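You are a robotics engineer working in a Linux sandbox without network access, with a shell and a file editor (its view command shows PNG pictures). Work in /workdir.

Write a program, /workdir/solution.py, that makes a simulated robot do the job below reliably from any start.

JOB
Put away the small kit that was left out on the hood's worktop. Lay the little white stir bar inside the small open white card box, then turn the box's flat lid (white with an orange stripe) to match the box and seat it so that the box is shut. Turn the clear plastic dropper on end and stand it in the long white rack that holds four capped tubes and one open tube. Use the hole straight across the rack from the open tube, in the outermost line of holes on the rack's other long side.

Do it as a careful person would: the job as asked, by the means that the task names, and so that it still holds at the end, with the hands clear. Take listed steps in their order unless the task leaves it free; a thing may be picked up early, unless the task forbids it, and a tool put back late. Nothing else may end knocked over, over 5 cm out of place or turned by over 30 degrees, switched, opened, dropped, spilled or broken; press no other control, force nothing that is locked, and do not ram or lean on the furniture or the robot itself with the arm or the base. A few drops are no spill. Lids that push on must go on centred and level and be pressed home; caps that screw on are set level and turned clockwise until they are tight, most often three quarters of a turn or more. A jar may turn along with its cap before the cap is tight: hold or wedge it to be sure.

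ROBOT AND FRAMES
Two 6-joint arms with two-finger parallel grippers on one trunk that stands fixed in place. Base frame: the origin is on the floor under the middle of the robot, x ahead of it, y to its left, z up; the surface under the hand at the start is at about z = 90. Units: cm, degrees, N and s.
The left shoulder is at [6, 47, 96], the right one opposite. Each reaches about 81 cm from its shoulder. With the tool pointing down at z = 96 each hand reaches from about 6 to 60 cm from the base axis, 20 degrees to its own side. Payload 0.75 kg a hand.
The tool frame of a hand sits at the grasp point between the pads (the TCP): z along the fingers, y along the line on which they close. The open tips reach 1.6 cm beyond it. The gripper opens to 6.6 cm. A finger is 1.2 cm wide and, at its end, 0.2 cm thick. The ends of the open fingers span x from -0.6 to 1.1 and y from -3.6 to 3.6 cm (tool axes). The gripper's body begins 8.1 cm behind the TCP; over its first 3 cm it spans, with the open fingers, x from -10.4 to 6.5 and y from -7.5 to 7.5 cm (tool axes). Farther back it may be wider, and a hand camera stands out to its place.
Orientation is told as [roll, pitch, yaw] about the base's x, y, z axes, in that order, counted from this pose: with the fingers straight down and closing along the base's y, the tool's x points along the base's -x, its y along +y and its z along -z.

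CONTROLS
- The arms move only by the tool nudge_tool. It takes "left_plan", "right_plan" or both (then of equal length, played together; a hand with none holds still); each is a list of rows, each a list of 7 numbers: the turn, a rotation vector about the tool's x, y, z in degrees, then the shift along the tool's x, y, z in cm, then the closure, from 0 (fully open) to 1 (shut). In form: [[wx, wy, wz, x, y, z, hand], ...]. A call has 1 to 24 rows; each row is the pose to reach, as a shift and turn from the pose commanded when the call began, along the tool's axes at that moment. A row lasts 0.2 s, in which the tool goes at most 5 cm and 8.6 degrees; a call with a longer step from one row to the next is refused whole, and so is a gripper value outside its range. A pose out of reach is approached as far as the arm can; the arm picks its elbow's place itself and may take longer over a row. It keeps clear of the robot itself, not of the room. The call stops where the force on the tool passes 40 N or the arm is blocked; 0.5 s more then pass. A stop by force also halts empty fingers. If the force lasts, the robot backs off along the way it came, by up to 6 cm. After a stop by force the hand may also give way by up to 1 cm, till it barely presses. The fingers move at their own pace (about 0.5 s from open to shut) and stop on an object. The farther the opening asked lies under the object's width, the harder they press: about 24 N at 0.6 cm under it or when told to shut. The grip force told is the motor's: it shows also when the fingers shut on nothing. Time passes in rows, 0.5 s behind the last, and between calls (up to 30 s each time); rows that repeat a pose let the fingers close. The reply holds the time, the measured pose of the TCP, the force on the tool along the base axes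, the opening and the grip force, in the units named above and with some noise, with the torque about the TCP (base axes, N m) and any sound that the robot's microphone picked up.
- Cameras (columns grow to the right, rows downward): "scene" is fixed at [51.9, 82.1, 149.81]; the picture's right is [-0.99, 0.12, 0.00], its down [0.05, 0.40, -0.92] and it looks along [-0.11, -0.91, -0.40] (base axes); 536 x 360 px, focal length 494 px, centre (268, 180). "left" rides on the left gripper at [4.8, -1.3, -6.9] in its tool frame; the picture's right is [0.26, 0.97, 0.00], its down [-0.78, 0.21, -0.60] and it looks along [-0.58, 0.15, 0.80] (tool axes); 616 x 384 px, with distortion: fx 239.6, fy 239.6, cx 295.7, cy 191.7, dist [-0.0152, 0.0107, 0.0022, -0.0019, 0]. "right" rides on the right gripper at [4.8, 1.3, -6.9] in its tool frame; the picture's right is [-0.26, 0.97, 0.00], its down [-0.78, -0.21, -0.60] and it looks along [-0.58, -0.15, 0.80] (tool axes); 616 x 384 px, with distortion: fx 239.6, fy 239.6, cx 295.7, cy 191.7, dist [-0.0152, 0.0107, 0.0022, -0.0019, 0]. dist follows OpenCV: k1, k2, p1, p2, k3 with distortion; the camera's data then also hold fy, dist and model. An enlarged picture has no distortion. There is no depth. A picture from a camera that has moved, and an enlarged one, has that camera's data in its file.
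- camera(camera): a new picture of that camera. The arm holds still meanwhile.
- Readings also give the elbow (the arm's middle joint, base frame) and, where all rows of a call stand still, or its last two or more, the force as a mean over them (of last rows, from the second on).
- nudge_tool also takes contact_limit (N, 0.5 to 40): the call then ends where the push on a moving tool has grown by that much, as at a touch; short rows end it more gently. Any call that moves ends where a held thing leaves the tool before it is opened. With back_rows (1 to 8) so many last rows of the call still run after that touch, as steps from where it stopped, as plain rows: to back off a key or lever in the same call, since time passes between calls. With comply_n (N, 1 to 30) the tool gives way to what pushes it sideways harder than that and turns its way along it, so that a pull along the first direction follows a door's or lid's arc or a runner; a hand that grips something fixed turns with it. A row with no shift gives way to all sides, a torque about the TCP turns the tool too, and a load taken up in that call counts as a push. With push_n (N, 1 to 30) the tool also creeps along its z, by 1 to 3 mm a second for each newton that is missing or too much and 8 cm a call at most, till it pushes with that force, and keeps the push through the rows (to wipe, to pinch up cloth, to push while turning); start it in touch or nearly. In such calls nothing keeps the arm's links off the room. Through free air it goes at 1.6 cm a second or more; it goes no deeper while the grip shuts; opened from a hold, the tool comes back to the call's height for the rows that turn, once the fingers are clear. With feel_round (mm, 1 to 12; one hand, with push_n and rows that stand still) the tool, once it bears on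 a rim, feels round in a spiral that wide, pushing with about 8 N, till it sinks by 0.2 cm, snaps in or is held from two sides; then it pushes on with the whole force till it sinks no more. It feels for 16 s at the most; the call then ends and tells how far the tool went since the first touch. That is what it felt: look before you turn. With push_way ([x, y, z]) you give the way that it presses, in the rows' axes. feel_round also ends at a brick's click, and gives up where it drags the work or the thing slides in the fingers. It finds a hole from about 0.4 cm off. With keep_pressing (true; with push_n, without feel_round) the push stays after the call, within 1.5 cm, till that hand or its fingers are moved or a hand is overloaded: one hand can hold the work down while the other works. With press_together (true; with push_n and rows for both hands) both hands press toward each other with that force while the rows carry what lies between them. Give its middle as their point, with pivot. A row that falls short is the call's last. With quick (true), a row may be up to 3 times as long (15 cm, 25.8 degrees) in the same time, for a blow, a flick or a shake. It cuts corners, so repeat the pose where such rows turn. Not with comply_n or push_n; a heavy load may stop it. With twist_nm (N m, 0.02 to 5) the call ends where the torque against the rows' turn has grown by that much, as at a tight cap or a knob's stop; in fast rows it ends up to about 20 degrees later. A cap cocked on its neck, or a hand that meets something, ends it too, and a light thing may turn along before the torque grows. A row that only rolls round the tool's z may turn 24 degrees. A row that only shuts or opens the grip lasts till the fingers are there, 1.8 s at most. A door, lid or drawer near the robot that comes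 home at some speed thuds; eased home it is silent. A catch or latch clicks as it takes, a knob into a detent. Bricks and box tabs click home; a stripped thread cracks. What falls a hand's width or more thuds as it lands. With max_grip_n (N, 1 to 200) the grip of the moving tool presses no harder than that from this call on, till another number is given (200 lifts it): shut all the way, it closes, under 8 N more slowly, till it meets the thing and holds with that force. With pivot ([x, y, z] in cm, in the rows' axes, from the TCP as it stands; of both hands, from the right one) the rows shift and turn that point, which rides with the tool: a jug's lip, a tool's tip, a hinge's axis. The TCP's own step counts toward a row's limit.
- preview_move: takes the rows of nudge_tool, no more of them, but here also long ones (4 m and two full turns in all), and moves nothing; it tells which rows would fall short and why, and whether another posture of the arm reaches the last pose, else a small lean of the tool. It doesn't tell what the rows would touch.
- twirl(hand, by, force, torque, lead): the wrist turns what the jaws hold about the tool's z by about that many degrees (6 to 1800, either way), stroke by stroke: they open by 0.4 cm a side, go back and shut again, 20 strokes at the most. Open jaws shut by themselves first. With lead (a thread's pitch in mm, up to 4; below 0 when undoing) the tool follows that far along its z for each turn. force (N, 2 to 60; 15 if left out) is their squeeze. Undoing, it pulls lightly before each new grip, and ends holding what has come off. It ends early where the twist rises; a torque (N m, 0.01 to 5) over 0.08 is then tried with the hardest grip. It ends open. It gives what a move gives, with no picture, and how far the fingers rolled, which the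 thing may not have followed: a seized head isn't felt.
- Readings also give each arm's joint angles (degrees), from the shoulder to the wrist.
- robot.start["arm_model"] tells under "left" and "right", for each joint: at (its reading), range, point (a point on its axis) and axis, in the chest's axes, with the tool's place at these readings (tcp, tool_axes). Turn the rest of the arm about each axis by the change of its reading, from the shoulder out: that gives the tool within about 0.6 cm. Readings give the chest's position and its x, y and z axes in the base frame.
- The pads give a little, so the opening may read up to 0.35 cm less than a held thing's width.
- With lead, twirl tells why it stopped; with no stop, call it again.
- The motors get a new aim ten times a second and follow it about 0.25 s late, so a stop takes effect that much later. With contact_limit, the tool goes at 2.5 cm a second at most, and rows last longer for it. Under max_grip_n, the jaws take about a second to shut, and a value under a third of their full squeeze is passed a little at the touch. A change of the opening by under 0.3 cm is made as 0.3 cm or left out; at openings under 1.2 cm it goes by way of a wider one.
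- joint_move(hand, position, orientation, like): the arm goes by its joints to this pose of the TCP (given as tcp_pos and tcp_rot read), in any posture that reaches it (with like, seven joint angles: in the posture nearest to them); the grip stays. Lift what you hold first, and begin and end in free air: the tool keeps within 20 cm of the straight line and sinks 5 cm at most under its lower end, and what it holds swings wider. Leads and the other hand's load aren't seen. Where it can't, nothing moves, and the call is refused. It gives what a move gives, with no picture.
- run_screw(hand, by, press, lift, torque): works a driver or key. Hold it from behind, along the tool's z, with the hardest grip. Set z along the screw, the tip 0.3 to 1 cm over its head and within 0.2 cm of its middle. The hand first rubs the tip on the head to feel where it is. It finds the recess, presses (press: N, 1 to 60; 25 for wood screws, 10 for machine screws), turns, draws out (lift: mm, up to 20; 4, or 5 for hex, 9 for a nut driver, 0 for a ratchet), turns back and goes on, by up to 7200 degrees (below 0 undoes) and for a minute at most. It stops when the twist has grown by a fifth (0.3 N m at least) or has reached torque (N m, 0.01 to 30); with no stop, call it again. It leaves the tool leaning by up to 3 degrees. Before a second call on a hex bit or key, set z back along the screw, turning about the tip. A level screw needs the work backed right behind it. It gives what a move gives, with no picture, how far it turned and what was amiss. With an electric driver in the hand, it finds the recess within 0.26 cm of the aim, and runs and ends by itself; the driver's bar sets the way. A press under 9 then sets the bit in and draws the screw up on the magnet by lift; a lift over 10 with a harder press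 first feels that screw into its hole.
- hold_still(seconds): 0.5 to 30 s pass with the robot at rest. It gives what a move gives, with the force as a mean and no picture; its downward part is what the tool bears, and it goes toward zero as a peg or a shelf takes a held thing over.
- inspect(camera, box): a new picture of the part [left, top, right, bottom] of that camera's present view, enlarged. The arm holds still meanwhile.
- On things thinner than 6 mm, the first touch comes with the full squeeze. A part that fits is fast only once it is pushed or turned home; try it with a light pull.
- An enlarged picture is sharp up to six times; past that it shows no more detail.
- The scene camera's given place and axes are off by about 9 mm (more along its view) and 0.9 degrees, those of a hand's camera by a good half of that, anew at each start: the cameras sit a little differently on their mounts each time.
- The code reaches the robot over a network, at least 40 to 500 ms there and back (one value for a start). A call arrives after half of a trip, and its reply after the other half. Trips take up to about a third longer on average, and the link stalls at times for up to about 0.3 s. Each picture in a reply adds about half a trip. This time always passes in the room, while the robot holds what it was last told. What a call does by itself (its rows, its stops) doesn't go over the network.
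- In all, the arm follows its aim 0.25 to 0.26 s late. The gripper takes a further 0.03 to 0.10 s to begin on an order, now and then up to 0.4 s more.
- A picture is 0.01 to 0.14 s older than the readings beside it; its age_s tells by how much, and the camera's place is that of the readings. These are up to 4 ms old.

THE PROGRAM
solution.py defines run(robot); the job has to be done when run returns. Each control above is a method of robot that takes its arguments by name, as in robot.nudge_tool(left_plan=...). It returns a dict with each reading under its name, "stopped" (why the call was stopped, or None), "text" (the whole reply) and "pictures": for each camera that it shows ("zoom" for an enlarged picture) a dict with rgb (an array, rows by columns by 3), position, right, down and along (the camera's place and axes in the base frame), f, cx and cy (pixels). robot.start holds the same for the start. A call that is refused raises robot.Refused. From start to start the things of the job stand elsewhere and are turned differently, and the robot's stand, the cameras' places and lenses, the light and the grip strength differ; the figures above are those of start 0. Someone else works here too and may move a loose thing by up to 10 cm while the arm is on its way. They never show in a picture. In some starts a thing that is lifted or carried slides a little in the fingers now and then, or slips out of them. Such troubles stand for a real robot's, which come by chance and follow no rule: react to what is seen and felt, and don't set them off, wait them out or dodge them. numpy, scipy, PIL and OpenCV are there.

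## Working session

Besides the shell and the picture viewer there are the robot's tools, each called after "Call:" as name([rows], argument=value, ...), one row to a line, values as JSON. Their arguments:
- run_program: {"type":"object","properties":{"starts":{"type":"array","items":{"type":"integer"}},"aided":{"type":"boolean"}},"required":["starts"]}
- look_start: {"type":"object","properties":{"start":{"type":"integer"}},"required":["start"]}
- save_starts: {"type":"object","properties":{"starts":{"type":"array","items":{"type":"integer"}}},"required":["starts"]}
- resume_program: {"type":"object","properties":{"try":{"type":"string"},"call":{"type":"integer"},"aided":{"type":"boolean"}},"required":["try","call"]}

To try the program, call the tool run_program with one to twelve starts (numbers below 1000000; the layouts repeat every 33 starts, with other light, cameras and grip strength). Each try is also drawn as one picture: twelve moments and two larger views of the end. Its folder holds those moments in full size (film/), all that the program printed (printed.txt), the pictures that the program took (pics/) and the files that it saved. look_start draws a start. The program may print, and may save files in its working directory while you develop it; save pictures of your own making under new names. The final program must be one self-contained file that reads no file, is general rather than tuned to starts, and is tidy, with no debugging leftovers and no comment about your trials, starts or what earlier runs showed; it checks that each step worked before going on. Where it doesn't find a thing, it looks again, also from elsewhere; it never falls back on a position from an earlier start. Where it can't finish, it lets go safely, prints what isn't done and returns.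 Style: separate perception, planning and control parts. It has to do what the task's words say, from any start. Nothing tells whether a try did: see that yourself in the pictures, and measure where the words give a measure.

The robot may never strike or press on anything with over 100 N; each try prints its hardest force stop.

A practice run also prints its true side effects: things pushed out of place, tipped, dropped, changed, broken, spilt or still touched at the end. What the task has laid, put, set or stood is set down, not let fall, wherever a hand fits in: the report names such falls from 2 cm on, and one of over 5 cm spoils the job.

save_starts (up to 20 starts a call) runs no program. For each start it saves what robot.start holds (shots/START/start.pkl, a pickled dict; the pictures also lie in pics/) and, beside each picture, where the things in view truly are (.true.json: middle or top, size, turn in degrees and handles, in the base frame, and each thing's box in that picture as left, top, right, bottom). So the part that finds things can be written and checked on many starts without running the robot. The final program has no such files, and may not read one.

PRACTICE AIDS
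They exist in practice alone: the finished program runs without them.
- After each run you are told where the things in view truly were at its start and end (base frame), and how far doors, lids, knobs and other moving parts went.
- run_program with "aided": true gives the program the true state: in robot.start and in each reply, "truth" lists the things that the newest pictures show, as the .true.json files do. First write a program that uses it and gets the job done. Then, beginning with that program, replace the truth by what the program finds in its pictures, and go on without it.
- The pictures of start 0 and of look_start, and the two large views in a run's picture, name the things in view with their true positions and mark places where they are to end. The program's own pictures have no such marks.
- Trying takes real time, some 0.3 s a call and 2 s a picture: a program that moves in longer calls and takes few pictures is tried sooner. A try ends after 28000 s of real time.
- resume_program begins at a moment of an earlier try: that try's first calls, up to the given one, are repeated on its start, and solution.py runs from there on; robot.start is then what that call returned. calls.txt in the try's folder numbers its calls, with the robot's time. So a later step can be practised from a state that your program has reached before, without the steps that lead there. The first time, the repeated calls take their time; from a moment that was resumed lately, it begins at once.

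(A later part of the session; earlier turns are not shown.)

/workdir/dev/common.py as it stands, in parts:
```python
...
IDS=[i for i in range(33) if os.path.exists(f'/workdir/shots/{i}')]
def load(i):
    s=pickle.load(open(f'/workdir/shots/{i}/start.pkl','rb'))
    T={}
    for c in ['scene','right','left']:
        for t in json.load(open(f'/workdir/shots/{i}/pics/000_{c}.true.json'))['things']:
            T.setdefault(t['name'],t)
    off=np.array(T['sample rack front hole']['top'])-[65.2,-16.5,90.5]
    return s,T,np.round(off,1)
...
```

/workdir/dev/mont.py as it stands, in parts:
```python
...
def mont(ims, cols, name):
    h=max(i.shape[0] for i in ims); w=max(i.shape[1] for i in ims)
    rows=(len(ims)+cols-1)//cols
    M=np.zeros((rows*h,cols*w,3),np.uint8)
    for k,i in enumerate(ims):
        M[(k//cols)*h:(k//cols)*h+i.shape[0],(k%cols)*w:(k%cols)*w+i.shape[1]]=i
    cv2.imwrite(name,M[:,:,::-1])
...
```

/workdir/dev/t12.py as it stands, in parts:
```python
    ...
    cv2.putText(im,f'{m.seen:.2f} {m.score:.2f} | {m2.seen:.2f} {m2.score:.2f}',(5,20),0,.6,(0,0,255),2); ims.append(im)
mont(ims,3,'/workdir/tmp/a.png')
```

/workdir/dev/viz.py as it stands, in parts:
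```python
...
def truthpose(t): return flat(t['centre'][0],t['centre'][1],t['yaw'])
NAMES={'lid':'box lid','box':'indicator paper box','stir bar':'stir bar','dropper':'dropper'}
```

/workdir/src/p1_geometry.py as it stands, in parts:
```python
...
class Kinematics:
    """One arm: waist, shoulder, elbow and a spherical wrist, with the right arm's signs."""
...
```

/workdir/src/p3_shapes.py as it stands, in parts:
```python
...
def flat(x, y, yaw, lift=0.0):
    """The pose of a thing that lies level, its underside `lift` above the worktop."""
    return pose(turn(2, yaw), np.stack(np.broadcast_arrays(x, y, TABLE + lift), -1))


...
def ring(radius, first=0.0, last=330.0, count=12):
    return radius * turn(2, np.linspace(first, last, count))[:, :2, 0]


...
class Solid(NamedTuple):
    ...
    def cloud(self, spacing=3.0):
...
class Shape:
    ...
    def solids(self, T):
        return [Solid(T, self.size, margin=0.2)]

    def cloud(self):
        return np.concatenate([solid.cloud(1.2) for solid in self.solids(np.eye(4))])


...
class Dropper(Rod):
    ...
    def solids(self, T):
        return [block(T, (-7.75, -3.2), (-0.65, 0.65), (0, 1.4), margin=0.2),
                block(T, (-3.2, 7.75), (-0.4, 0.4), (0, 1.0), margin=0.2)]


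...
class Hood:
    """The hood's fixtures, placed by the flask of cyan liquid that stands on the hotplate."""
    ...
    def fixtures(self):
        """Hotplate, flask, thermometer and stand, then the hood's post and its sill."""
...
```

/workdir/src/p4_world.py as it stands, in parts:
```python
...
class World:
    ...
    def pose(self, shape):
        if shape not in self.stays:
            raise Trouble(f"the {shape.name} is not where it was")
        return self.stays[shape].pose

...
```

```bash
cd /workdir && cat src/p4_world.py src/p6_control.py
```

```text
# ----------------------------------------------------------------------------------------------
# Perception 3: one estimate of the arm's errors, the cameras' mounts and the things' places
# ----------------------------------------------------------------------------------------------

class View:
    """One standstill of the arm, with its joints as read; none for the fixed scene camera."""

    def __init__(self, joints=None):
        self.joints, self.wobble = joints, np.zeros(6)


class Stay:
    """One stay of a thing in one place."""

    def __init__(self, shape, T):
        self.shape, self.pose, self.first = shape, T, T


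class Sighting(NamedTuple):
    view: View
    stay: Stay
    marks: Marks


def by_camera(slope, thing, camera):
    """Turn a derivative by the thing's twist into one by the camera's twist."""
    lever = np.radians(np.cross(thing[:3, 3] - camera[:3, 3], slope[:, :3]))
    return -np.c_[slope[:, :3], slope[:, 3:] + lever]


class Estimate:
    """Fits the joints' offsets and sag, both cameras' errors and all stays to all sightings."""
    OFFSET, SAG, MOUNT, SCENE = np.s_[0:6], np.s_[6:12], np.s_[12:18], np.s_[18:24]
    SPREAD = np.array([1.2, 1.2, 1.5, 2.5, 2.5, 3.0] + [0.01, 0.04, 0.1, 0.3, 0.5, 0.01]
                      + [0.5] * 6 + [0.7] * 3 + [0.6] * 3)
    WOBBLE = np.array([0.025] * 3 + [0.06] * 3)
    ROAM = np.array([3.0, 3.0, 10.0])

    def __init__(self, kinematics, hand_camera, scene_camera):
        self.kinematics, self.told_mount, self.told_scene = kinematics, hand_camera, scene_camera
        self.errors = np.zeros(len(self.SPREAD))
        self.scene = View()
        self.fingers = Marks.join([])
        self.sightings = []

    def true_joints(self, read, errors=None):
        errors = self.errors if errors is None else errors
        return read + errors[self.OFFSET] + errors[self.SAG] * self.kinematics.gravity(read)

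    def read_joints(self, true):
        read = true - self.errors[self.OFFSET]
        return read + true - self.true_joints(read)

    def mount(self, errors=None):
        return displaced(self.told_mount, (self.errors if errors is None else errors)[self.MOUNT])

    def cameras(self, views, errors=None):
        errors = self.errors if errors is None else errors
        joints = np.array([np.zeros(6) if v.joints is None else v.joints for v in views])
        poses = self.kinematics.forward(self.true_joints(joints, errors)) @ self.mount(errors)
        poses[[v.joints is None for v in views]] = displaced(self.told_scene, errors[self.SCENE])
        return displaced(poses, [v.wobble for v in views])

    def solve(self, softness=(30.0, 8.0, 3.0, 2.0, 2.0)):
        views = list(dict.fromkeys([self.scene] + [s.view for s in self.sightings]))
        stays = list(dict.fromkeys(s.stay for s in self.sightings))
        count = len(self.errors)
        spread = np.r_[self.SPREAD, np.tile(self.WOBBLE, len(views)), np.tile(self.ROAM, len(stays))]
        at = {v: count + 6 * i + np.arange(6) for i, v in enumerate(views)}
        at.update({s: count + 6 * len(views) + 3 * i + np.arange(3) for i, s in enumerate(stays)})
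        level = [0, 1, 5]
        for soft in softness:
            cameras, mount = self.cameras(views), self.mount()
            chain = np.stack([difference(self.cameras(views, self.errors + 1e-3 * e), cameras)
                              for e in np.eye(count)], -1) / 1e-3
            misfit, slope = self.fingers.residuals(mount, np.eye(4))
            terms = [(np.arange(count)[self.MOUNT], by_camera(slope, np.eye(4), mount), misfit)]
            for view, stay, marks in self.sightings:
                i = views.index(view)
                misfit, slope = marks.residuals(cameras[i], stay.pose)
                own = by_camera(slope, stay.pose, cameras[i])
                terms.append((np.r_[:count, at[view], at[stay]],
                              np.c_[own @ chain[i], own, slope[:, level]], misfit))
            state = np.concatenate([self.errors] + [v.wobble for v in views]
                                   + [difference(s.pose, s.first)[level] for s in stays])
            normal, gradient = np.diag(spread ** -2), state / spread ** 2
            for index, slope, misfit in terms:
                weighted = slope.T / (1 + (misfit / soft) ** 2)
                normal[np.ix_(index, index)] += weighted @ slope
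                gradient[index] += weighted @ misfit
            step = -np.linalg.solve(normal, gradient)
            self.errors = self.errors + step[:count]
            for view in views:
                view.wobble = view.wobble + step[at[view]]
            for stay in stays:
                stay.pose = displaced(stay.pose, step[at[stay]] @ np.eye(6)[level])


class World:
    """Where the things are, as far as the pictures have shown."""
    LEVEL = np.array([1.0, 1.0, 0.0, 0.0, 0.0, 6.0])

    def __init__(self, estimate, hood):
        self.estimate, self.hood = estimate, hood
        self.stays = {}
        self.missing = [LID, BOX, RACK, DROPPER, BAR]
        self.refuted = []
        self.tube_votes = np.zeros(12)

    def pose(self, shape):
        if shape not in self.stays:
            raise Trouble(f"the {shape.name} is not where it was")
        return self.stays[shape].pose

    def put(self, shape, T):
        self.remove(shape)
        self.stays[shape] = Stay(shape, T)

    def remove(self, shape):
        self.stays.pop(shape, None)
        self.missing = [other for other in self.missing if other is not shape]

    def lose(self, shape):
        self.remove(shape)
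        self.missing.append(shape)

    def aim(self, picture):
        picture.pose = self.estimate.cameras([picture.view])[0]
        return picture

    def things(self, *but):
        return [solid for shape, stay in self.stays.items() if shape not in but
                for solid in shape.solids(stay.pose)]

    def solids(self, *but):
        """All that the arm has to keep clear of, save the given things."""
        solids = self.hood.solids() + self.things(*but)
        if RACK in self.missing:
            solids.append(self.hood.blanket(26.0, 11.0))
        elif BOX in self.missing:
            solids.append(self.hood.blanket(15.0, 3.0))
        return solids

    def unhidden(self, picture, shape):
        """The picture without the parts that show other things."""
        others = self.hood.fixtures()
        for other, stay in self.stays.items():
            under = stay.pose[2, 3] < self.stays.get(shape, stay).pose[2, 3] - 1
            if other is not shape and not under:
                others += other.solids(stay.pose)
        return self.aim(picture).without([solid.cloud() for solid in others])

    def slack(self, view):
        """How far from its expected place a thing may appear, for want of calibration."""
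        views = {s.view for s in self.estimate.sightings}
        if view.joints is None:
            return 1.2 if view in views else 5.0
        return np.interp(len(views), [1, 2, 5], [5.0, 3.5, 1.2])

    def follow(self, picture, shapes=None, trusted=True):
        """Look for known things where they were, and return those that are seen.

        A trusted picture with a good view of a thing's place also tells that it has moved or gone.
        """
        fresh, movable, slack = [], [], self.slack(picture.view)
        for shape in [s for s in shapes or self.stays if s in self.stays]:
            stay, clear = self.stays[shape], self.unhidden(picture, shape)
            shown = share_shown(clear, shape, stay.pose)
            if shown < 0.3:
                continue
            match = spot_near(clear, shape, stay.pose, slack)
            if match.score > shape.sure and match.seen > (0.3 if slack < 2 else 0.6):
                tilt = 0.1 * slack
                marks, T = trace(clear, shape, match.pose, [0.4, 0.4, tilt, 6 * tilt, 6 * tilt, 3],
                                 (0.35, 0.2, 0.15))
                fresh += [Sighting(picture.view, stay, marks)] if len(marks.sigma) >= 4 else []
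                movable += [stay] if trusted and match.seen > 0.65 else []
                for column, vote in RACK.tubes(picture, T).items() if shape is RACK else []:
                    self.tube_votes[column] += vote
            elif trusted and shown > 0.65 and match.score * match.seen < 0.8 * shape.sure * shown:
                self.lose(shape)
        return [s.stay.shape for s in self.absorb(picture, fresh, movable)] if fresh else []

    def absorb(self, picture, fresh, movable):
        """Add sightings to the estimate. One that stands apart starts a new stay, or is left out."""
        old, kept = self.estimate.sightings, []
        self.estimate.sightings = old + fresh
        self.estimate.solve()
        self.aim(picture)
        for view, stay, marks in fresh:
            own, corners = fit_pose(marks, picture.pose, stay.pose, self.LEVEL), stay.shape.corners()
            apart = np.linalg.norm(apply(own, corners) - apply(stay.pose, corners), axis=1).max()
            if apart < 0.15 + 3.0 / picture.scale(own[:3, 3]):
                kept.append(Sighting(view, stay, marks))
            elif stay in movable:
                self.put(stay.shape, own)
                kept.append(Sighting(view, self.stays[stay.shape], marks))
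        self.estimate.sightings = old + kept
        self.estimate.solve((3.0, 2.0, 2.0))
        self.aim(picture)
        return kept

    def candidate(self, clear, shape):
        """The likeliest place of a missing thing in one picture."""
        area = self.hood.area() + [[-4, -3], [10 if shape is RACK else 4, 8]]
        solids = self.hood.fixtures()[:1] + self.things(shape)
        wrong = [place for other, place in self.refuted if other is shape]

        def handicap(xy):
            points = np.dstack([xy, np.full(xy.shape[:2], TABLE + 0.1)])
            taken = np.min([solid.distance(points) + solid.margin for solid in solids], axis=0) < 0.3
            return taken + sum(0.25 * (np.linalg.norm(xy - place, axis=2) < 2.5) for place in wrong)

        return spot(clear, shape, area, np.arange(0, shape.period, shape.yaw_step),
                    handicap=handicap, step=0.18).pose

    def search(self, pictures, shapes=None):
        """Take up those missing things on which the pictures agree."""
        for shape in [s for s in shapes or self.missing if s in self.missing]:
            clears, best = [self.unhidden(picture, shape) for picture in pictures], (0.05, None)
            for T in [self.candidate(clear, shape) for clear in clears]:
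                matches = [spot_near(c, shape, T, self.slack(c.view), 6.0) for c in clears]
                votes = [m.seen ** 2 * (m.score - shape.sure) for m in matches]
                if sum(votes) > best[0] and max(m.seen for m in matches) > 0.6:
                    best = (sum(votes), matches[np.argmax(votes)].pose, np.argsort(votes)[::-1])
            if best[1] is not None:
                self.put(shape, best[1])
                for i in best[2]:
                    self.follow(pictures[i], [shape], trusted=False)

    def open_tube(self):
        """The rack's column that holds the open tube, or None while that is unclear."""
        second, first = np.argsort(self.tube_votes)[-2:]
        return first if self.tube_votes[first] > max(self.tube_votes[second], 0) + 0.6 else None
# ----------------------------------------------------------------------------------------------
# Control: making a soft arm with friction go where it is meant to
# ----------------------------------------------------------------------------------------------

def read_pose(reading, side):
    rotation = Rotation.from_euler("xyz", reading[side + "_tcp_rot"], degrees=True).as_matrix()
    return pose(rotation @ DOWN, reading[side + "_tcp_pos"])


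class Friction:
    """Learns how far each joint's command must lead it: a middle, plus or minus a dead band."""

    def __init__(self, kinematics):
        self.kinematics = kinematics
        self.state = np.array([0, -0.9, 0.2, 0, -0.2, 0] + [0.15, 1.1, 0.45, 0.3, 0.35, 0.25])
        self.doubt = np.diag(np.array([0.2, 0.5, 0.4, 0.3, 0.3, 0.3]
                                      + [0.1, 0.4, 0.2, 0.15, 0.15, 0.15]) ** 2)

    def lead(self, ways):
        return self.state[:6] + ways * self.state[6:]

    def learn(self, command, before, after, ways):
        moved = after - before
        self.doubt[:6, :6] += np.diag((0.04 + 0.004 * np.minimum(abs(moved), 40)) ** 2)
        surprise = command - after - self.lead(ways)
        told = (ways != 0) & ((moved * ways > 0.3) | (surprise * ways > 0))
        here = self.kinematics.forward(after)
        slope = difference(self.kinematics.forward(after + 0.01 * np.eye(6)), here).T / 0.01
        jitter = np.linalg.pinv(slope) * [0.07, 0.07, 0.07, 0.1, 0.1, 0.1]
        noise = (jitter @ jitter.T + 0.01 * np.eye(6))[np.ix_(told, told)]
        model = np.c_[np.eye(6), np.diag(ways)][told]
        gain = self.doubt @ model.T @ np.linalg.inv(model @ self.doubt @ model.T + noise)
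        self.state = self.state + gain @ np.clip(surprise[told], -1.5, 1.5)
        self.doubt = self.doubt - gain @ model @ self.doubt


class Arm:
    """One arm, moved in true joint angles and true poses as far as the estimate knows them."""

    def __init__(self, robot, estimate):
        self.robot, self.estimate, self.kinematics = robot, estimate, estimate.kinematics
        self.side = self.kinematics.side
        self.friction = Friction(self.kinematics)
        self.reading = robot.start
        self.closure = 0.0
        self.command = read_pose(self.reading, self.side)

    @property
    def read(self):
        told = self.kinematics.joints(self.reading)
        solved = self.kinematics.solve(read_pose(self.reading, self.side), flip=told[4] < 0)
        return solved if (abs(solved - told) < 1.5).all() else told

    @property
    def joints(self):
        return self.estimate.true_joints(self.read)

    @property
    def tool(self):
        return self.kinematics.forward(self.joints)

    @property
    def opening(self):
        return self.reading[self.side + "_width"]

    def send(self, poses, **options):
        """Play tool poses as rows; Trouble if the robot stops short."""
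        for first in range(0, len(poses), 24):
            part = poses[first:first + 24]
            steps = difference(inverse(self.command) @ part, np.eye(4))
            rows = np.c_[steps[:, 3:], steps[:, :3], np.full(len(part), self.closure)].tolist()
            self.reading = self.robot.nudge_tool(**{self.side + "_plan": rows}, **options)
            self.command = part[-1]
            if self.reading["stopped"] or "out of reach" in self.reading["text"]:
                self.command = self.kinematics.forward(self.read + self.friction.lead(0))
                raise Trouble(f"a move was cut short ({self.reading['stopped'] or 'out of reach'})")

    def follow(self, way, pace=2.5, learn=True):
        """Go through these postures, about `pace` cm to a row, leading each joint's friction."""
        before = last = self.read
        ways, postures = np.zeros(6), []
        for goal in self.estimate.read_joints(np.asarray(way)):
            step = difference(*self.kinematics.forward([goal, last]))
            length = max(np.linalg.norm(step[:3]), 0.4 * np.linalg.norm(step[3:]),
                         0.5 * abs(goal - last) @ SWING)
            ways = np.where(abs(goal - last) > 0.08, np.sign(goal - last), 0.0)
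            postures += list(np.linspace(last, goal, 2 + int(length / pace))[1:]
                             + self.friction.lead(ways))
            last = goal
        poses = [self.command]
        for goal in self.kinematics.forward(postures + postures[-1:]):
            step = difference(goal, poses[-1])
            count = 1 + int(max(np.linalg.norm(step[:3]) / 4.5, np.linalg.norm(step[3:]) / 8))
            poses += list(displaced(poses[-1], np.arange(1, count + 1)[:, None] / count * step))
        self.send(np.array(poses[1:]))
        if learn:
            self.friction.learn(postures[-1], before, self.read, ways)

    def line(self, goal, pace=1.0, learn=True):
        """Go straight to a tool pose."""
        step = difference(goal, self.tool)
        count = 1 + int(np.linalg.norm(step[:3]) / 2.5)
        way = self.kinematics.solve(
            displaced(self.tool, np.arange(1, count + 1)[:, None] / count * step))
        if not np.isfinite(way).all() or abs(way[0] - self.joints).max() > 45:
            raise Trouble("a straight move is out of reach")
        self.follow(way, pace, learn)

    def miss(self, goal, point=TIPS):
        """How far a point of the tool is from its place in the goal pose, and the turn left."""
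        return np.r_[apply(goal, point) - apply(self.tool, point), difference(goal, self.tool)[3:]]

    def settle(self, goal, within=0.1, point=TIPS, tries=5):
        """Go to a pose and correct until the point is there, above all sideways."""
        for _ in range(tries):
            self.line(goal)
            miss = self.miss(goal, point)
            if np.linalg.norm(miss[:3] * [1, 1, 0.4]) < within and np.linalg.norm(miss[3:]) < 1.0:
                return

    def grip(self, opening, force=200.0):
        """Move the fingers and wait for them."""
        self.closure = float(np.clip(1 - opening / FULL_OPENING, 0, 1))
        self.send(np.repeat(self.command[None], 5, axis=0), max_grip_n=force)
```

```bash
cd /workdir && cat src/p5_planning.py; for f in dev/t13.py dev/t10.py dev/lib.py dev/viz.py dev/common.py dev/rob.py dev/mm.py dev/mont.py solution.py; do echo "#### $f"; cat $f; done
```

```text
# ----------------------------------------------------------------------------------------------
# Planning: free space, ways through it, and the choice of looks, grips and places
# ----------------------------------------------------------------------------------------------

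FULL_OPENING = 6.6
DOWN = np.diag([-1.0, 1.0, -1.0])
TIPS = np.array([0.3, 0.0, 1.6])
SWING = np.array([0.9, 0.9, 0.6, 0.25, 0.35, 0.15])     # cm of travel to a degree of each joint
FOLDED, HALF_FOLDED = (-45, 115, 0, 110), (-22, 102, 0, 100)
APPROACH = 3.5

# Balls (x, y, z, radius) round the gripper's rail, its two cameras and the wrist.
PALM = np.array([(0, y, -10.0, 2.3) for y in (-5.6, -2.8, 0, 2.8, 5.6)]
                + [(-8.1, 0, -10.4, 3.0), (-4.5, 0, -11.5, 2.2), (5.2, 1.4, -8, 1.6),
                   (5.2, -1.4, -8, 1.6), (3.2, 0, -9.8, 2.0)]
                + [(0, 0, z, 3.5) for z in (-13.5, -17, -20)])


def finger(opening, side, z=(1.6, 1.1, 0.6, 0.1, -0.4, -1.0, -1.8, -2.7, -3.7, -5.0, -6.5)):
    """Points on the four long edges of one finger."""
    z = np.asarray(z)
    back, front, thick = (np.interp(z, [-6.5, -3.7, -1.0, 1.6], values) for values in
                          ([-2.4, -2.1, -1.1, -0.2], [2.4, 1.9, 1.35, 0.8], [3.3, 2.5, 1.35, 0.2]))
    return np.concatenate([np.c_[x, side * (opening / 2 + y), z]
                           for x in (back, front) for y in (0 * z, thick)])


class Space:
    """Where one arm may be, given the solids, the gripper's opening and the points of a load.

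    With `touching`, the fingers may come down to the worktop.
    """
    GAP = 1.3

    def __init__(self, kinematics, solids, opening=FULL_OPENING, load=np.zeros((0, 3)), touching=False):
        self.kinematics, self.solids, self.touching = kinematics, solids, touching
        self.outlines = [finger(opening, -1), finger(opening, 1), load]
        points = np.concatenate(self.outlines)
        self.balls = np.r_[PALM, np.c_[points, np.zeros(len(points))]]

    def clearance(self, q):
        """The gap between the arm and the nearest solid or the worktop, for each posture."""
        elbow, fore, tool = self.kinematics.chain(q)
        links = [(fore[:, :3, 3], elbow, 3.3), (elbow, self.kinematics.shoulder + 0 * elbow, 3.8)]
        points = np.concatenate([apply(tool, self.balls[:, :3])] + [
            np.linspace(start, end, 9, endpoint=False, axis=1) for start, end, _ in links], 1)
        radii = np.r_[self.balls[:, 3], np.repeat([radius for *_, radius in links], 9)]
        gap = (points[..., 2] - TABLE - np.where(radii > 0, radii + 0.6, -1.0 * self.touching)).min(1)
        for solid in self.solids:
            gap = np.minimum(gap, (solid.distance(points) - radii).min(1))
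        return gap

    def strain(self, q):
        """How near postures are to a limit or a singularity; infinite if too near."""
        bend = q[..., 2] - self.kinematics.crank
        room = np.stack([(bend - 20) / 18, (q[..., 4] - 15) / 15, (121 - q[..., 4]) / 10,
                         (155 - abs(q[..., 3])) / 45, (166 - abs(q[..., 5])) / 20,
                         (66 - q[..., 1]) / 8, (150 - q[..., 2]) / 15], -1)
        cost = (np.maximum(1 - room, 0) ** 2) @ [3.0, 1.5, 1.0, 1.0, 1.0, 1.0, 1.0]
        return np.where((room > 0).all(-1), cost, np.inf)

    def rank(self, tools, backs, costs, near, count=1):
        """The cheapest tool poses that can be reached in a line from `backs` behind them."""
        backs = np.broadcast_to(backs, (len(tools), 3))
        q = self.kinematics.solve(shifted(tools[:, None], [[0], [0.2], [0.5], [1]] * backs[:, None]))
        costs = (costs + self.strain(q).max(1) + 0.003 * (abs(q[:, -1] - near) @ SWING)
                 + np.where(abs(np.diff(q, axis=1)).max((1, 2)) < 30, 0, np.inf))
        order = [i for i in np.argsort(costs) if np.isfinite(costs[i])]
        found = []
        for first in range(0, len(order), 100):
            batch = order[first:first + 100]
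            if len(found) >= count and costs[batch[0]] > found[count - 1][0]:
                break
            gap = self.clearance(q[batch].reshape(-1, 6)).reshape(len(batch), -1).min(1)
            found += [(costs[i] + 4 * max(0.5 - g, 0) ** 2, i) for i, g in zip(batch, gap) if g > 0]
            found.sort()
        return found[:count]

    def route(self, start, goal):
        """Postures from start to goal with free straight moves between them, or None."""
        ends = np.array([start, goal])
        tools = self.kinematics.forward(ends)
        raised = self.kinematics.solve(np.concatenate(
            [shifted(tools, d * way) for d in (2, 4, 8, 13) for way in (UP, -tools[:, :3, 2])]))
        folded = np.array([[waist, *fold, roll] for waist in np.linspace(start[0], goal[0], 3)
                           for fold in (FOLDED, HALF_FOLDED) for roll in ends[:, 5]])
        rng = np.random.default_rng(0)
        mixed = start + rng.uniform(-0.1, 1.1, (900, 6)) * (goal - start)
        mixed += rng.uniform(0.1, 1, (900, 1)) * rng.normal([0, -18, 18, 0, 0, 0],
                                                            [12, 14, 18, 20, 18, 30], (900, 6))
        for extra in (raised, np.r_[raised, folded, mixed[:60]], np.r_[raised, folded, mixed[60:300]],
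                      np.r_[raised, folded, mixed[300:]]):
            extra = extra[np.isfinite(self.strain(extra))]
            way = self.connect(np.r_[ends, extra[self.clearance(extra) > self.GAP]])
            if way is not None:
                return way
        return None

    def connect(self, nodes):
        """The shortest free way through the nodes from the first to the second, or None."""
        lengths = np.linalg.norm((nodes[:, None] - nodes) * SWING, axis=2)
        lengths = lengths * (1 + lengths / 150) + 6.0
        tight, places = self.clearance(nodes[:2]), self.kinematics.forward(nodes[:2])[:, :3, 3]

        def free(a, b):
            q = np.linspace(nodes[a], nodes[b], 2 + int(abs(nodes[a] - nodes[b]) @ SWING))
            away = np.linalg.norm(self.kinematics.forward(q)[:, None, :3, 3] - places, axis=2)
            needed = np.minimum(self.GAP, (tight - 0.3 + 0.15 * away).min(1))
            return all((self.clearance(q[::step]) > needed[::step]).all() for step in (7, 1))

        checked = set()
        for _ in range(500):
            distance, before = dijkstra(lengths, indices=0, return_predecessors=True)
            if not np.isfinite(distance[1]):
                break
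            way = [1]
            while way[0] != 0:
                way.insert(0, before[way[0]])
            for a, b in zip(way, way[1:]):
                if (a, b) not in checked and not free(a, b):
                    lengths[a, b] = lengths[b, a] = np.inf
                    break
                checked.add((a, b))
            else:
                return nodes[way]
        return None


def best_look(space, lens, tools, costs, points, near):
    """The posture, among these tool poses, from which the hand camera best sees the points."""
    lens = lens.without(space.outlines)
    lens.free = cv2.erode(lens.free, np.ones((15, 15)), borderValue=0)
    hidden = 1 - lens.shows(apply(inverse(tools), points)).mean(1)
    eyes, centre = apply(tools, lens.eye[None])[:, 0], points.mean(0)
    sight = np.linspace(eyes, centre + 0 * eyes, 10, axis=1)[:, :-2]
    blocked = np.min([s.distance(sight).min(1) + s.margin for s in space.solids], axis=0) < 0.5
    slant = np.degrees(np.arccos(unit(eyes - centre)[:, 2]))
    found = space.rank(tools, -1.2 * UP, costs + 10 * hidden + 5 * blocked + (slant / 35) ** 2, near)
    if not found:
        raise Trouble("no place to look from can be reached")
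    return space.kinematics.solve(tools[found[0][1]])


def plan_look(space, lens, points, near, distance, avoid=()):
    """A posture for a look at the points from about that distance, unlike those to avoid."""
    centre = points.mean(0)
    outward = heading(centre - space.kinematics.shoulder)
    swing, lean, spin, ahead, aside, scale = grid(
        [-30, 0, 30], [0, 12, 24, 36, 48], np.arange(-150, 151, 30), [-0.15, -0.35],
        [-0.6, -0.1, 0.4], [0.8, 1.0, 1.3]).T
    rotation = turn(2, outward + swing) @ turn(1, -lean) @ turn(2, spin) @ DOWN
    target = lens.eye + distance * scale[:, None] * unit(np.c_[ahead, aside, np.ones_like(ahead)])
    tools = pose(rotation, centre - (rotation @ target[..., None])[..., 0])
    wrists, costs = space.kinematics.solve(tools)[:, 3:], 3 * np.log(scale) ** 2
    for other in avoid:
        costs = costs + 1.5 * np.exp(-(np.linalg.norm(wrists - other[3:], axis=1) / 40) ** 2)
    return best_look(space, lens, tools, costs, points, near)


def plan_hover(space, lens, points, goal):
    """A posture close to the tool pose `goal`, and turned like it, for a last look at the points."""
    ahead, aside, back, rise = grid([-7, -5, -3, -1.5, 0, 1.5], [-4, -2, -1, 0, 1, 2, 4],
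                                    [0, 3, 6, 9], [1.5, 3, 4.5, 7]).T
    shifts = np.c_[ahead, aside, -back] @ goal[:3, :3].T + rise[:, None] * UP
    return best_look(space, lens, shifted(goal, shifts), 0.3 * np.linalg.norm(shifts, axis=1), points,
                     space.kinematics.solve(goal))


class Grasp:
    """The ways to pinch a thing across its length, with the fingertips down at its underside.

    The tool leans along the thing (with its camera uppermost where positive) and rolls round it.
    """

    def __init__(self, width, opening, force, height, spins, leans, rolls, alongs, cost):
        self.width, self.opening, self.force = width, opening, force
        spin, lean, roll, along = grid(spins, leans, rolls, alongs).T
        rotation = turn(2, spin) @ turn(0, roll) @ turn(1, lean) @ DOWN
        grips = pose(rotation, np.c_[along, 0 * along, height + 0 * along]) @ pose(None, -TIPS)
        lowest = apply(grips, np.r_[finger(opening, -1), finger(opening, 1)])[..., 2].min(1)
        depth = lowest / -rotation[:, 2, 2]
        usable = (roll == 0) | (depth > 0.15)
        self.grips = shifted(grips, depth[:, None] * rotation[:, :, 2])[usable]
        self.costs = (cost(lean, along) + (roll / 12) ** 2)[usable]


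GRASPS = {
    BAR: Grasp(1.0, 2.3, 8.0, 0.5, [0, 180], np.arange(-40, 41, 8), [-12, -6, 0, 6, 12], [0.0],
               lambda lean, along: (lean / 45) ** 2),
    LID: Grasp(4.2, 5.5, 6.0, 0.15, [0, 180], np.arange(-36, 37, 6), [0], [-1.6, -0.8, 0, 0.8, 1.6],
               lambda lean, along: ((lean - 8) / 35) ** 2 + (along / 1.5) ** 2),
    DROPPER: Grasp(0.6, 1.9, 7.0, 0.5, [0, 180], np.arange(-36, 37, 6), [-12, -6, 0, 6, 12],
                   [-1.2, 0.2, 1.3], lambda lean, along: 0.15 * abs(along - 1.3)),
}


def into_box(box, grips):
    """Tool poses, and their costs, that hold the bar as low in the box as the fingers fit."""
    yaw, pitch, roll = grid([-20, 0, 20, 160, 180, 200], [-12, 0, 12], np.arange(-36, 37, 6)).T
    goals = pose(turn(2, yaw) @ turn(1, pitch) @ turn(0, roll)) @ inverse(BAR.axis)
    tools = goals @ grips[:, None]
    steps = np.arange(1.6, -2.0, -0.2)
    points = apply(tools, np.concatenate([finger(BAR.size[1] + 0.5, side, steps) for side in (-1, 1)]))
    outside = (abs(points[..., :2]) > np.array(BOX.size[:2]) / 2 - BOX.WALL - 0.22).any(-1)
    needed = (np.where(outside, BOX.size[2] + 0.1, BOX.WALL + 0.1) - points[..., 2]).max(-1)
    resting = BOX.WALL + BAR.size[2] / 2
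    height = np.maximum(needed, resting + 0.15 + 1.5 * abs(np.sin(np.radians(pitch))))
    costs = 2 * (height - resting) ** 2 + (wrap(yaw, 180) / 30) ** 2 + (pitch / 20) ** 2
    return box @ shifted(tools, height[..., None] * UP), np.where(height - resting < 1.8, costs, np.inf)


def onto_box(box, grips):
    """Tool poses that hold the lid on the box: level, or at need leaning on one side of the rim."""
    yaw, pitch, roll = grid([0, 180], [-6, 0, 6], np.arange(-18, 19, 3)).T
    pivot = np.c_[np.sign(pitch) * BOX.size[0] / 2, -np.sign(roll) * BOX.size[1] / 2, 0 * yaw]
    goals = (pose(turn(2, yaw), BOX.size[2] * UP) @ pose(turn(1, pitch) @ turn(0, roll), pivot)
             @ pose(None, -pivot))
    tools = box @ goals @ grips[:, None]
    return tools, np.broadcast_to(0.45 * abs(roll) + 0.6 * abs(pitch), tools.shape[:2])


def into_rack(hole, grips):
    """Tool poses that hold the dropper upright, tip down, on the floor of the hole."""
    upright = pose(turn(2, np.arange(0, 360, 6)) @ turn(1, 90), hole + DROPPER.TIP * UP)
    tools = upright @ inverse(DROPPER.axis) @ grips[:, None]
    dip, camera_below = np.degrees(np.arcsin(-tools[..., 2, 2])), tools[..., 2, 0] < 0
    return tools, np.where(camera_below & (dip > 5), ((dip - 40) / 15) ** 2, np.inf)


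def free_spots(shape, hood, solids):
    """Level poses on the worktop where the thing lies well clear of all else, and their costs."""
    (x0, y0), (x1, y1) = hood.area()
    spots = flat(*grid(np.arange(x0 + 3, x1, 3), np.arange(y0 + 3, y1 - 6, 3), np.arange(0, 360, 15)).T)
    points = apply(spots, shape.cloud())
    gap = np.min([solid.distance(points).min(1) for solid in solids], axis=0)
    return spots[gap > 2.0], 0.4 * np.maximum(4.5 - gap[gap > 2.0], 0)


def onto_table(spots, costs, grips):
    tools = spots @ grips[:, None]
    return tools, np.broadcast_to(costs, tools.shape[:2])


def plan_transfer(pick_space, place_space, sources, source_costs, grasp, places, rise, near, count=1):
    """The cheapest ways to take a thing from one of these poses to a place: (cost, source, grip)."""
    tools, costs = places(grasp.grips)
    costs = costs + place_space.strain(place_space.kinematics.solve(tools))
    picks = sources[:, None] @ grasp.grips
    found = pick_space.rank(picks.reshape(-1, 4, 4), APPROACH * -picks[..., :3, 2].reshape(-1, 3),
                            (source_costs[:, None] + grasp.costs + costs.min(1)).ravel(), near,
                            60 * count)
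    ways, extra = [], {}
    for cost, i in found:
        source, grip = divmod(i, len(grasp.grips))
        if len(ways) >= count and cost > ways[count - 1][0]:
            break
        if grip not in extra:
            own, own_costs = places(grasp.grips[[grip]])
            best = place_space.rank(own[0], rise * UP, own_costs[0], near)
            extra[grip] = best[0][0] - costs[grip].min() if best else np.inf
        if np.isfinite(extra[grip]):
            ways = sorted(ways + [(cost + extra[grip], source, grip)])
    return ways[:count]
#### dev/t13.py
# offline: plan all transfers on all layouts from the truth
from viz import *
from common import load, IDS
from functools import partial
def desc(G):
    z=G[:3,2]; x=G[:3,0]
    return f"lean{np.degrees(np.arcsin(x[2])):4.0f} roll{np.degrees(np.arcsin(G[2,1])):4.0f}"
for i in ([int(a) for a in sys.argv[1:]] or IDS):
    s,T,off=load(i); side='right' if off[1]<30 else 'left'; K=Kinematics(s,side)
    W=World(None,Hood(flat(50.1+off[0],-36.4+off[1],0),0)); RK=flat(68.1+off[0],-15.7+off[1],-92); W.put(RACK,RK)
    for sh in (LID,BOX,BAR,DROPPER): W.put(sh,truthpose(T[NAMES[sh.name]]) if NAMES[sh.name] in T else flat(43+off[0],-5+off[1],-90))
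    near=np.array([45,20,60,0,80,0.]); out=f'{i:2d}'; t0=time.time(); hole=apply(RK,RACK.hole(6,0,.5))
    for sh,tg,pl,rise in ((BAR,BOX,partial(into_box,W.pose(BOX)),3),(LID,BOX,partial(onto_box,W.pose(BOX)),2),(DROPPER,None,partial(into_rack,hole),6.5)):
        g=GRASPS[sh]; ps=Space(K,W.solids(sh),g.opening,touching=True); qs=Space(K,W.solids(sh,tg),g.width+.8,touching=True)
        w=plan_transfer(ps,qs,W.pose(sh)[None],np.zeros(1),g,pl,rise,near)
        if w:
            G=g.grips[w[0][2]]; t,c=pl(G[None]); b=qs.rank(t[0],rise*UP,c[0],near)[0][1]; P=t[0,b]@inverse(G)
            out+=f' | {w[0][0]:4.1f} {desc(G)} x{apply(G,TIPS)[0]:4.1f}'
            if sh is BAR: out+=f' drop {apply(P,.5*UP)[2]-90.8:.1f}'
            if sh is LID: out+=f' tilt {np.degrees(np.arccos(P[2,2])):2.0f} flip {abs(wrap(heading(P[:,0])-heading(W.pose(BOX)[:,0])))>90:d}'
            if sh is DROPPER: out+=f' az {heading(t[0,b][:,2]):3.0f} q {K.solve(t[0,b]).round(0)}'
        else: out+=' | none'
        if sh is DROPPER and (not w or w[0][0]>6):
            sp,sc=free_spots(sh,W.hood,W.solids(sh)); ws=plan_transfer(ps,qs,sp,sc,g,pl,rise,near,40); idx=[a[1] for a in ws]
            w=plan_transfer(ps,ps,W.pose(sh)[None],np.zeros(1),g,partial(onto_table,sp[idx],np.array([a[0] for a in ws])),3,near)
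            out+=f' STAGE {len(sp)} {ws[0][0]:.1f}-{ws[-1][0]:.1f} '+(f'{w[0][0]:.1f} {desc(g.grips[w[0][2]])}' if w else 'NONE')
        W.remove(sh)
    print(out,f'{time.time()-t0:.0f}s')
#### dev/t10.py
# offline: feed the tracker with the pictures of a logged run
from viz import *
def feed(run,side='right'):
    L=loadlog(run); S=L[0][2]; truth={}
    for n,k,r in L:
        for t in r.get('truth',[]): truth.setdefault(t['name'],t)
    P={k:Picture(v) for k,v in S['pictures'].items()}; K=Kinematics(S,side)
    E=Estimate(K,inverse(read_pose(S,side))@P[side].told,P['scene'].told); E.fingers=trace_fingers(P[side],E.mount(),6.6,True); E.solve()
    W=World(E,Hood.find(list(P.values()),3)); wide=[]
    for n,k,r in L[1:]:
        if n not in('camera','inspect') or k['camera']!=side: continue
        p=Picture(r['pictures'][side if n=='camera' else 'zoom']); t0=time.time()
        if n=='camera': view=View(K.solve(p.told@inverse(E.told_mount))); wide.append(p)
        p.view=view; old=dict(W.stays)
        if len(wide)<5: continue
        seen=W.follow(p)
        if n=='camera' and len(wide)==5: W.search(wide,[LID,RACK,BOX]); W.hood=Hood.find([W.aim(w) for w in wide],0,W.hood.pose); W.search(wide)
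        print(n[:3],f'{time.time()-t0:.1f}s',[s.name for s in seen],'NEW',[s.name for s in W.stays if W.stays[s] is not old.get(s)],'LOST',[s.name for s in old if s not in W.stays],
          *[difference(st.pose,truthpose(truth[NAMES[s.name]]))[[0,1,5]].round(1) for s,st in W.stays.items() if s.name in NAMES])
    return W,wide,truth

#### dev/lib.py
import glob, pickle, os, sys, json, time
sys.path.insert(0,'/workdir/dev')
for _f in sorted(glob.glob('/workdir/src/p*.py')):
    exec(compile(open(_f).read(),_f,'exec'),globals())
np.set_printoptions(suppress=True,linewidth=170,precision=2)
from mont import mont
def loadlog(run): return pickle.load(open(f'/workdir/runs/{run}/log.pkl','rb'))
#### dev/viz.py
from lib import *
def draw(pic,items,k=1.0,gamma=1.0):
    """items: (shape,T,marks,label)"""
    im=cv2.resize((255*(pic.rgb/255)**gamma).astype(np.uint8),None,fx=k,fy=k,interpolation=cv2.INTER_CUBIC)
    P=lambda uv:tuple(np.rint(((uv+.5)*k-.5)*16).astype(int).tolist())
    for shape,T,marks,label in items:
        if T is None: continue
        for e in shape.edges(apply(inverse(T),pic.eye)):
            e=e.moved(T); a,b=pic.project(e.start),pic.project(e.end)
            if min(a.min(),b.min())>-900: cv2.line(im,P(a),P(b),(255,0,255),1,cv2.LINE_AA,4)
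        if marks is not None:
            for uv in pic.pixel(marks.seen): cv2.circle(im,P(uv),32,(0,160,0),-1,cv2.LINE_AA,4)
        u=pic.project(T[:3,3])*k
        if label: cv2.putText(im,label,(int(u[0])+8,int(u[1])+20),0,0.45,(200,0,0),1,cv2.LINE_AA)
    return im
def truthpose(t): return flat(t['centre'][0],t['centre'][1],t['yaw'])
NAMES={'lid':'box lid','box':'indicator paper box','stir bar':'stir bar','dropper':'dropper'}
#### dev/common.py
import pickle, json, numpy as np, os, cv2
from mont import mont
IDS=[i for i in range(33) if os.path.exists(f'/workdir/shots/{i}')]
def load(i):
    s=pickle.load(open(f'/workdir/shots/{i}/start.pkl','rb'))
    T={}
    for c in ['scene','right','left']:
        for t in json.load(open(f'/workdir/shots/{i}/pics/000_{c}.true.json'))['things']:
            T.setdefault(t['name'],t)
    off=np.array(T['sample rack front hole']['top'])-[65.2,-16.5,90.5]
    return s,T,np.round(off,1)
def proj(p,X):
    d=np.asarray(X,float)-p['position']
    z=d@p['along']; x=(d@p['right'])/z; y=(d@p['down'])/z
    if 'dist' in p:
        k1,k2,p1,p2,k3=p['dist']; r2=x*x+y*y; g=1+r2*(k1+r2*(k2+r2*k3))
        x,y=x*g+2*p1*x*y+p2*(r2+2*x*x), y*g+p1*(r2+2*y*y)+2*p2*x*y
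    u=p['cx']+p['f']*x; v=p['cy']+p.get('fy',p['f'])*y
    return np.stack([np.where(z>0,u,-1e4),np.where(z>0,v,-1e4)],-1)
def warp(p,X):
    uv=proj(p,X).astype(np.float32)-0.5
    im=cv2.remap(p['rgb'],uv[...,0],uv[...,1],cv2.INTER_LINEAR)
    h,w=p['rgb'].shape[:2]
    ok=(uv[...,0]>0)&(uv[...,0]<w-1)&(uv[...,1]>0)&(uv[...,1]<h-1)
    return im,ok
#### dev/rob.py
import numpy as np, pickle, os, time
from scipy.spatial.transform import Rotation as Ro
R0=np.diag([-1.,1,-1])
def rpy2R(r): return Ro.from_euler('xyz',r,degrees=True).as_matrix()@R0
def rv(v): return Ro.from_rotvec(np.radians(v)).as_matrix()
def lg(R): return np.degrees(Ro.from_matrix(R).as_rotvec())
J=[0,1,3,4,5,6]
class Kin:
    def __init__(s,start,h):
        m=start['arm_model'][h]; c=np.array(start['chest position'])
        s.at=np.array(m['at'])[J]; s.P=np.array(m['point'])[J]+c; A=np.array(m['axis'])[J]
        s.A=A/np.linalg.norm(A,axis=1)[:,None]; s.rng=np.array(m['range'])[J]
        s.p=np.array(m['tcp'])+c; s.R=Ro.from_matrix(np.array(m['tool_axes']).T).as_matrix()
    def fk(s,q,full=False):
        R=np.eye(3); t=np.zeros(3); P=[];A=[]
        for i in range(6):
            P.append(R@s.P[i]+t); A.append(R@s.A[i])
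            r=rv(s.A[i]*(q[i]-s.at[i]))
            t=t+R@(s.P[i]-r@s.P[i]); R=R@r
        if full: return R@s.R,R@s.p+t,np.array(P),np.array(A)
        return R@s.R,R@s.p+t
class Log:
    def __init__(s,robot): s.r=robot; s.log=[('start',{},robot.start)]; s.last=robot.start; s.Refused=robot.Refused; s.start=robot.start
    def __getattr__(s,n):
        def f(**k):
            r=getattr(s.r,n)(**k); s.log.append((n,k,r))
            if 't' in r: s.last=r
            return r
        return f
    def save(s): pickle.dump(s.log,open('log.pkl','wb'))
class Arm:
    def __init__(s,rob,h):
        s.rob=rob; s.h=h; s.R,s.p=s.meas(); s.g=0
    def meas(s): l=s.rob.last; return rpy2R(l[s.h+'_tcp_rot']),np.array(l[s.h+'_tcp_pos'])
    def go(s,R,p,g=None,step=3.,rstep=7.,hold=1,**k):
        if g is not None: s.g=g
        p=np.array(p,float)
        while True:
            w=lg(s.R.T@R); d=s.R.T@(p-s.p)
            n=max(1,int(np.ceil(max(np.linalg.norm(w)/rstep,np.linalg.norm(d)/step))))
            m=min(n,24-hold)
            rows=[[*(w*i/n),*(d*i/n),s.g] for i in range(1,m+1)]
            rows+=[rows[-1]]*hold
            r=s.rob.nudge_tool(**{s.h+'_plan':[[float(x) for x in a] for a in rows]},**k)
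            s.p=s.p+s.R@(d*m/n); s.R=s.R@rv(w*m/n)
            if r['stopped']:
                print('STOP',r['stopped']); s.R,s.p=s.meas(); return r
            if m==n: break
        Rm,pm=s.meas()
        print('go',np.round(p,2),'err',np.round(pm-p,2),np.round(lg(Rm@R.T),2),'q',r[s.h+'_joint angles'],'F',r[s.h+'_force'],r[s.h+'_width'])
        return r
#### dev/mm.py
import sys, cv2, numpy as np, os
sys.path.insert(0,'/workdir/dev')
from mont import mont
out=sys.argv[1]; cols=int(sys.argv[2])
ims=[]
for f in sys.argv[3:]:
    im=cv2.imread(f)[:,:,::-1].copy()
    cv2.putText(im,os.path.basename(f)[:-4],(5,18),0,0.55,(255,0,0),2)
    ims.append(im)
mont(ims,cols,out)
#### dev/mont.py
import pickle, numpy as np, os, cv2, sys
def mont(ims, cols, name):
    h=max(i.shape[0] for i in ims); w=max(i.shape[1] for i in ims)
    rows=(len(ims)+cols-1)//cols
    M=np.zeros((rows*h,cols*w,3),np.uint8)
    for k,i in enumerate(ims):
        M[(k//cols)*h:(k//cols)*h+i.shape[0],(k%cols)*w:(k%cols)*w+i.shape[1]]=i
    cv2.imwrite(name,M[:,:,::-1])
if __name__=='__main__':
    ids=[i for i in range(33) if os.path.exists(f'shots/{i}')]
    for c in ['scene','right']:
        for k in range(0,len(ids),12):
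            ims=[]
            for i in ids[k:k+12]:
                s=pickle.load(open(f'shots/{i}/start.pkl','rb'))
                im=s['pictures'][c]['rgb'].copy()
                cv2.putText(im,str(i),(5,25),0,0.8,(255,0,0),2)
                ims.append(im)
            mont(ims,3,f'tmp/m_{c}_{k//12}.png')
#### solution.py
import sys; sys.path.insert(0,'/workdir/dev')
from devrun import *
def run(robot):
    rob=Log(robot)
    try: go(rob)
    finally: rob.save()
def go(rob):
    T=truths(rob); off=np.array(T['sample rack front hole']['top'])-[65.2,-16.5,90.5]
    side='right' if off[1]<30 else 'left'; other='left' if side=='right' else 'right'
    H=flat(49.8+off[0],-36.2+off[1],0); RK=flat(68.1+off[0],-15.7+off[1],-92)
    solids=Hotplate().solids(H)+Hotplate().keep_out(H)+Rack().solids(RK)
    arms={}
    for s in (other,side):
        pic=Picture(rob.start['pictures'][s]); K=Kinematics(rob.start,s)
        E=Estimate(K,inverse(read_pose(rob.start,s))@pic.told,Picture(rob.start['pictures']['scene']).told)
        E.fingers=trace_fingers(pic,E.mount(),6.6,True); E.solve()
        arms[s]=a=Arm(rob,E)
    def travel(a,sp,q):
        t0=time.time(); way=sp.route(a.joints,q); print('route',None if way is None else len(way),q.round(0),'clear',sp.clearance(np.array([a.joints,q])),round(time.time()-t0,1))
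        a.follow(way[1:]); print('  miss',a.miss(a.kinematics.forward(q)),a.friction.state)
    a=arms[other]; q=a.joints.copy(); q[1:]=[-45,115,0,110,q[5]]; travel(a,Space(a.kinematics,solids),q)
    a=arms[side]; sp=Space(a.kinematics,solids+[block(H,(-16,12),(7,42),(0,4))]); seen=[]
    r=rob.joint_move(hand=side,position=a.reading[side+'_tcp_pos'],orientation=a.reading[side+'_tcp_rot'],like=a.reading[side+'_joint angles']); print(r['text']); a.reading=r
    def zoom(pic,pts,pad=12):
        uv=pic.project(pts); lo=uv.min(0)-pad; hi=uv.max(0)+pad; c=(lo+hi)/2; h=np.maximum((hi-lo)/2,[51,32]); h=max(h[0]/616,h[1]/384)*np.array([616,384]); h=np.minimum(h,[308,192]); c=np.clip(c,h,[616,384]-h)
        rob.inspect(camera=side,box=[int(v) for v in np.r_[c-h,c+h]])
    def look(pts,d,zooms=()):
        t0=time.time(); q=plan_look(sp,pic,a.estimate.mount(),pts,a.joints,d,seen); print('plan',round(time.time()-t0,1))
        if q is None: print('no look'); return
        travel(a,sp,q); seen.append(q)
        p=Picture(rob.camera(camera=side)['pictures'][side]); p.pose=a.tool@a.estimate.mount()
        for z in zooms: zoom(p,z)
    for x,y in [((-14,-1),(10,25)),((-14,-1),(25,40)),((-2,11),(25,40)),((-2,11),(10,25))]:
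        pts=apply(H,grid(np.linspace(*x,3),np.linspace(*y,3),[0])); look(pts,24,[pts])
    for k in range(2):
        pts=apply(RK,grid([-3,3,10],[-4,4],[5.2,10])); look(pts,20,[pts])
    for sh in (Lid(),Box(),Bar(),Dropper()):
        t=T.get(NAMES[sh.name]); P=truthpose(t) if t else flat(43+off[0],-5+off[1],-90)
        pts=apply(P,sh.corners()); look(pts,17,[pts])
    g=a.tool
    for k in range(10):
        g=shifted(g,[[0,0,-1],[0,0,1],[.3,0,0],[0,.3,0],[0,0,-.3],[-.3,0,0],[0,0,.5],[0,0,0],[0,0,0],[0,0,-1]][k]); out=[]
        for j in range(3): a.line(g); out.append(a.miss(g)[:3])
        print(*out,a.friction.state)
```

View /workdir/start0/pics/000_scene.png

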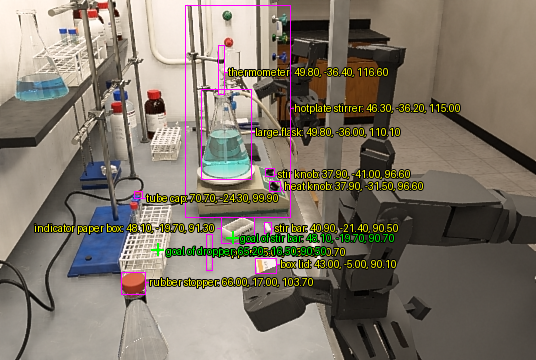

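```bash
cd /workdir/dev && cat > t14.py <<'E'
# top view of layouts in the hood frame
from viz import *
from common import load, IDS
ims=[]
for i in IDS:
    s,T,off=load(i); side='right' if off[1]<30 else 'left'; K=Kinematics(s,side)
    H=Hood(flat(50.1+off[0],-36.4+off[1],0),0); RK=flat(68.1+off[0],-15.7+off[1],-92)
    k=4.6; im=np.full((250,250,3),255,np.uint8)
    P=lambda p:np.rint(np.c_[(-(p[:,1]-H.pose[1,3])+50)*k,(-(p[:,0]-H.pose[0,3])+28)*k]).astype(np.int32)
    for so in H.fixtures()[:1]+H.fixtures()[-2:]+RACK.solids(RK): cv2.polylines(im,[cv2.convexHull(P(so.cloud()))],1,(120,120,120))
    for sh,c in ((LID,(255,120,0)),(BOX,(0,0,255)),(BAR,(255,0,0)),(DROPPER,(0,150,0))):
        Q=truthpose(T[NAMES[sh.name]]) if NAMES[sh.name] in T else flat(43+off[0],-5+off[1],-90)
        for so in sh.solids(Q): cv2.polylines(im,[cv2.convexHull(P(so.cloud()))],1,c)
    for r in (50,58): cv2.polylines(im,[P(K.shoulder[:2]+ring(r,0,360,90))],1,(200,200,255))
    cv2.putText(im,f'{i} {off[:2]}',(3,14),0,0.45,(0,0,0)); cv2.rectangle(im,(0,0),(249,249),(0,0,0))
    ims.append(im)
mont(ims,7,'/workdir/tmp/a.png')
E
python t14.py
```

```text
(no output)
```

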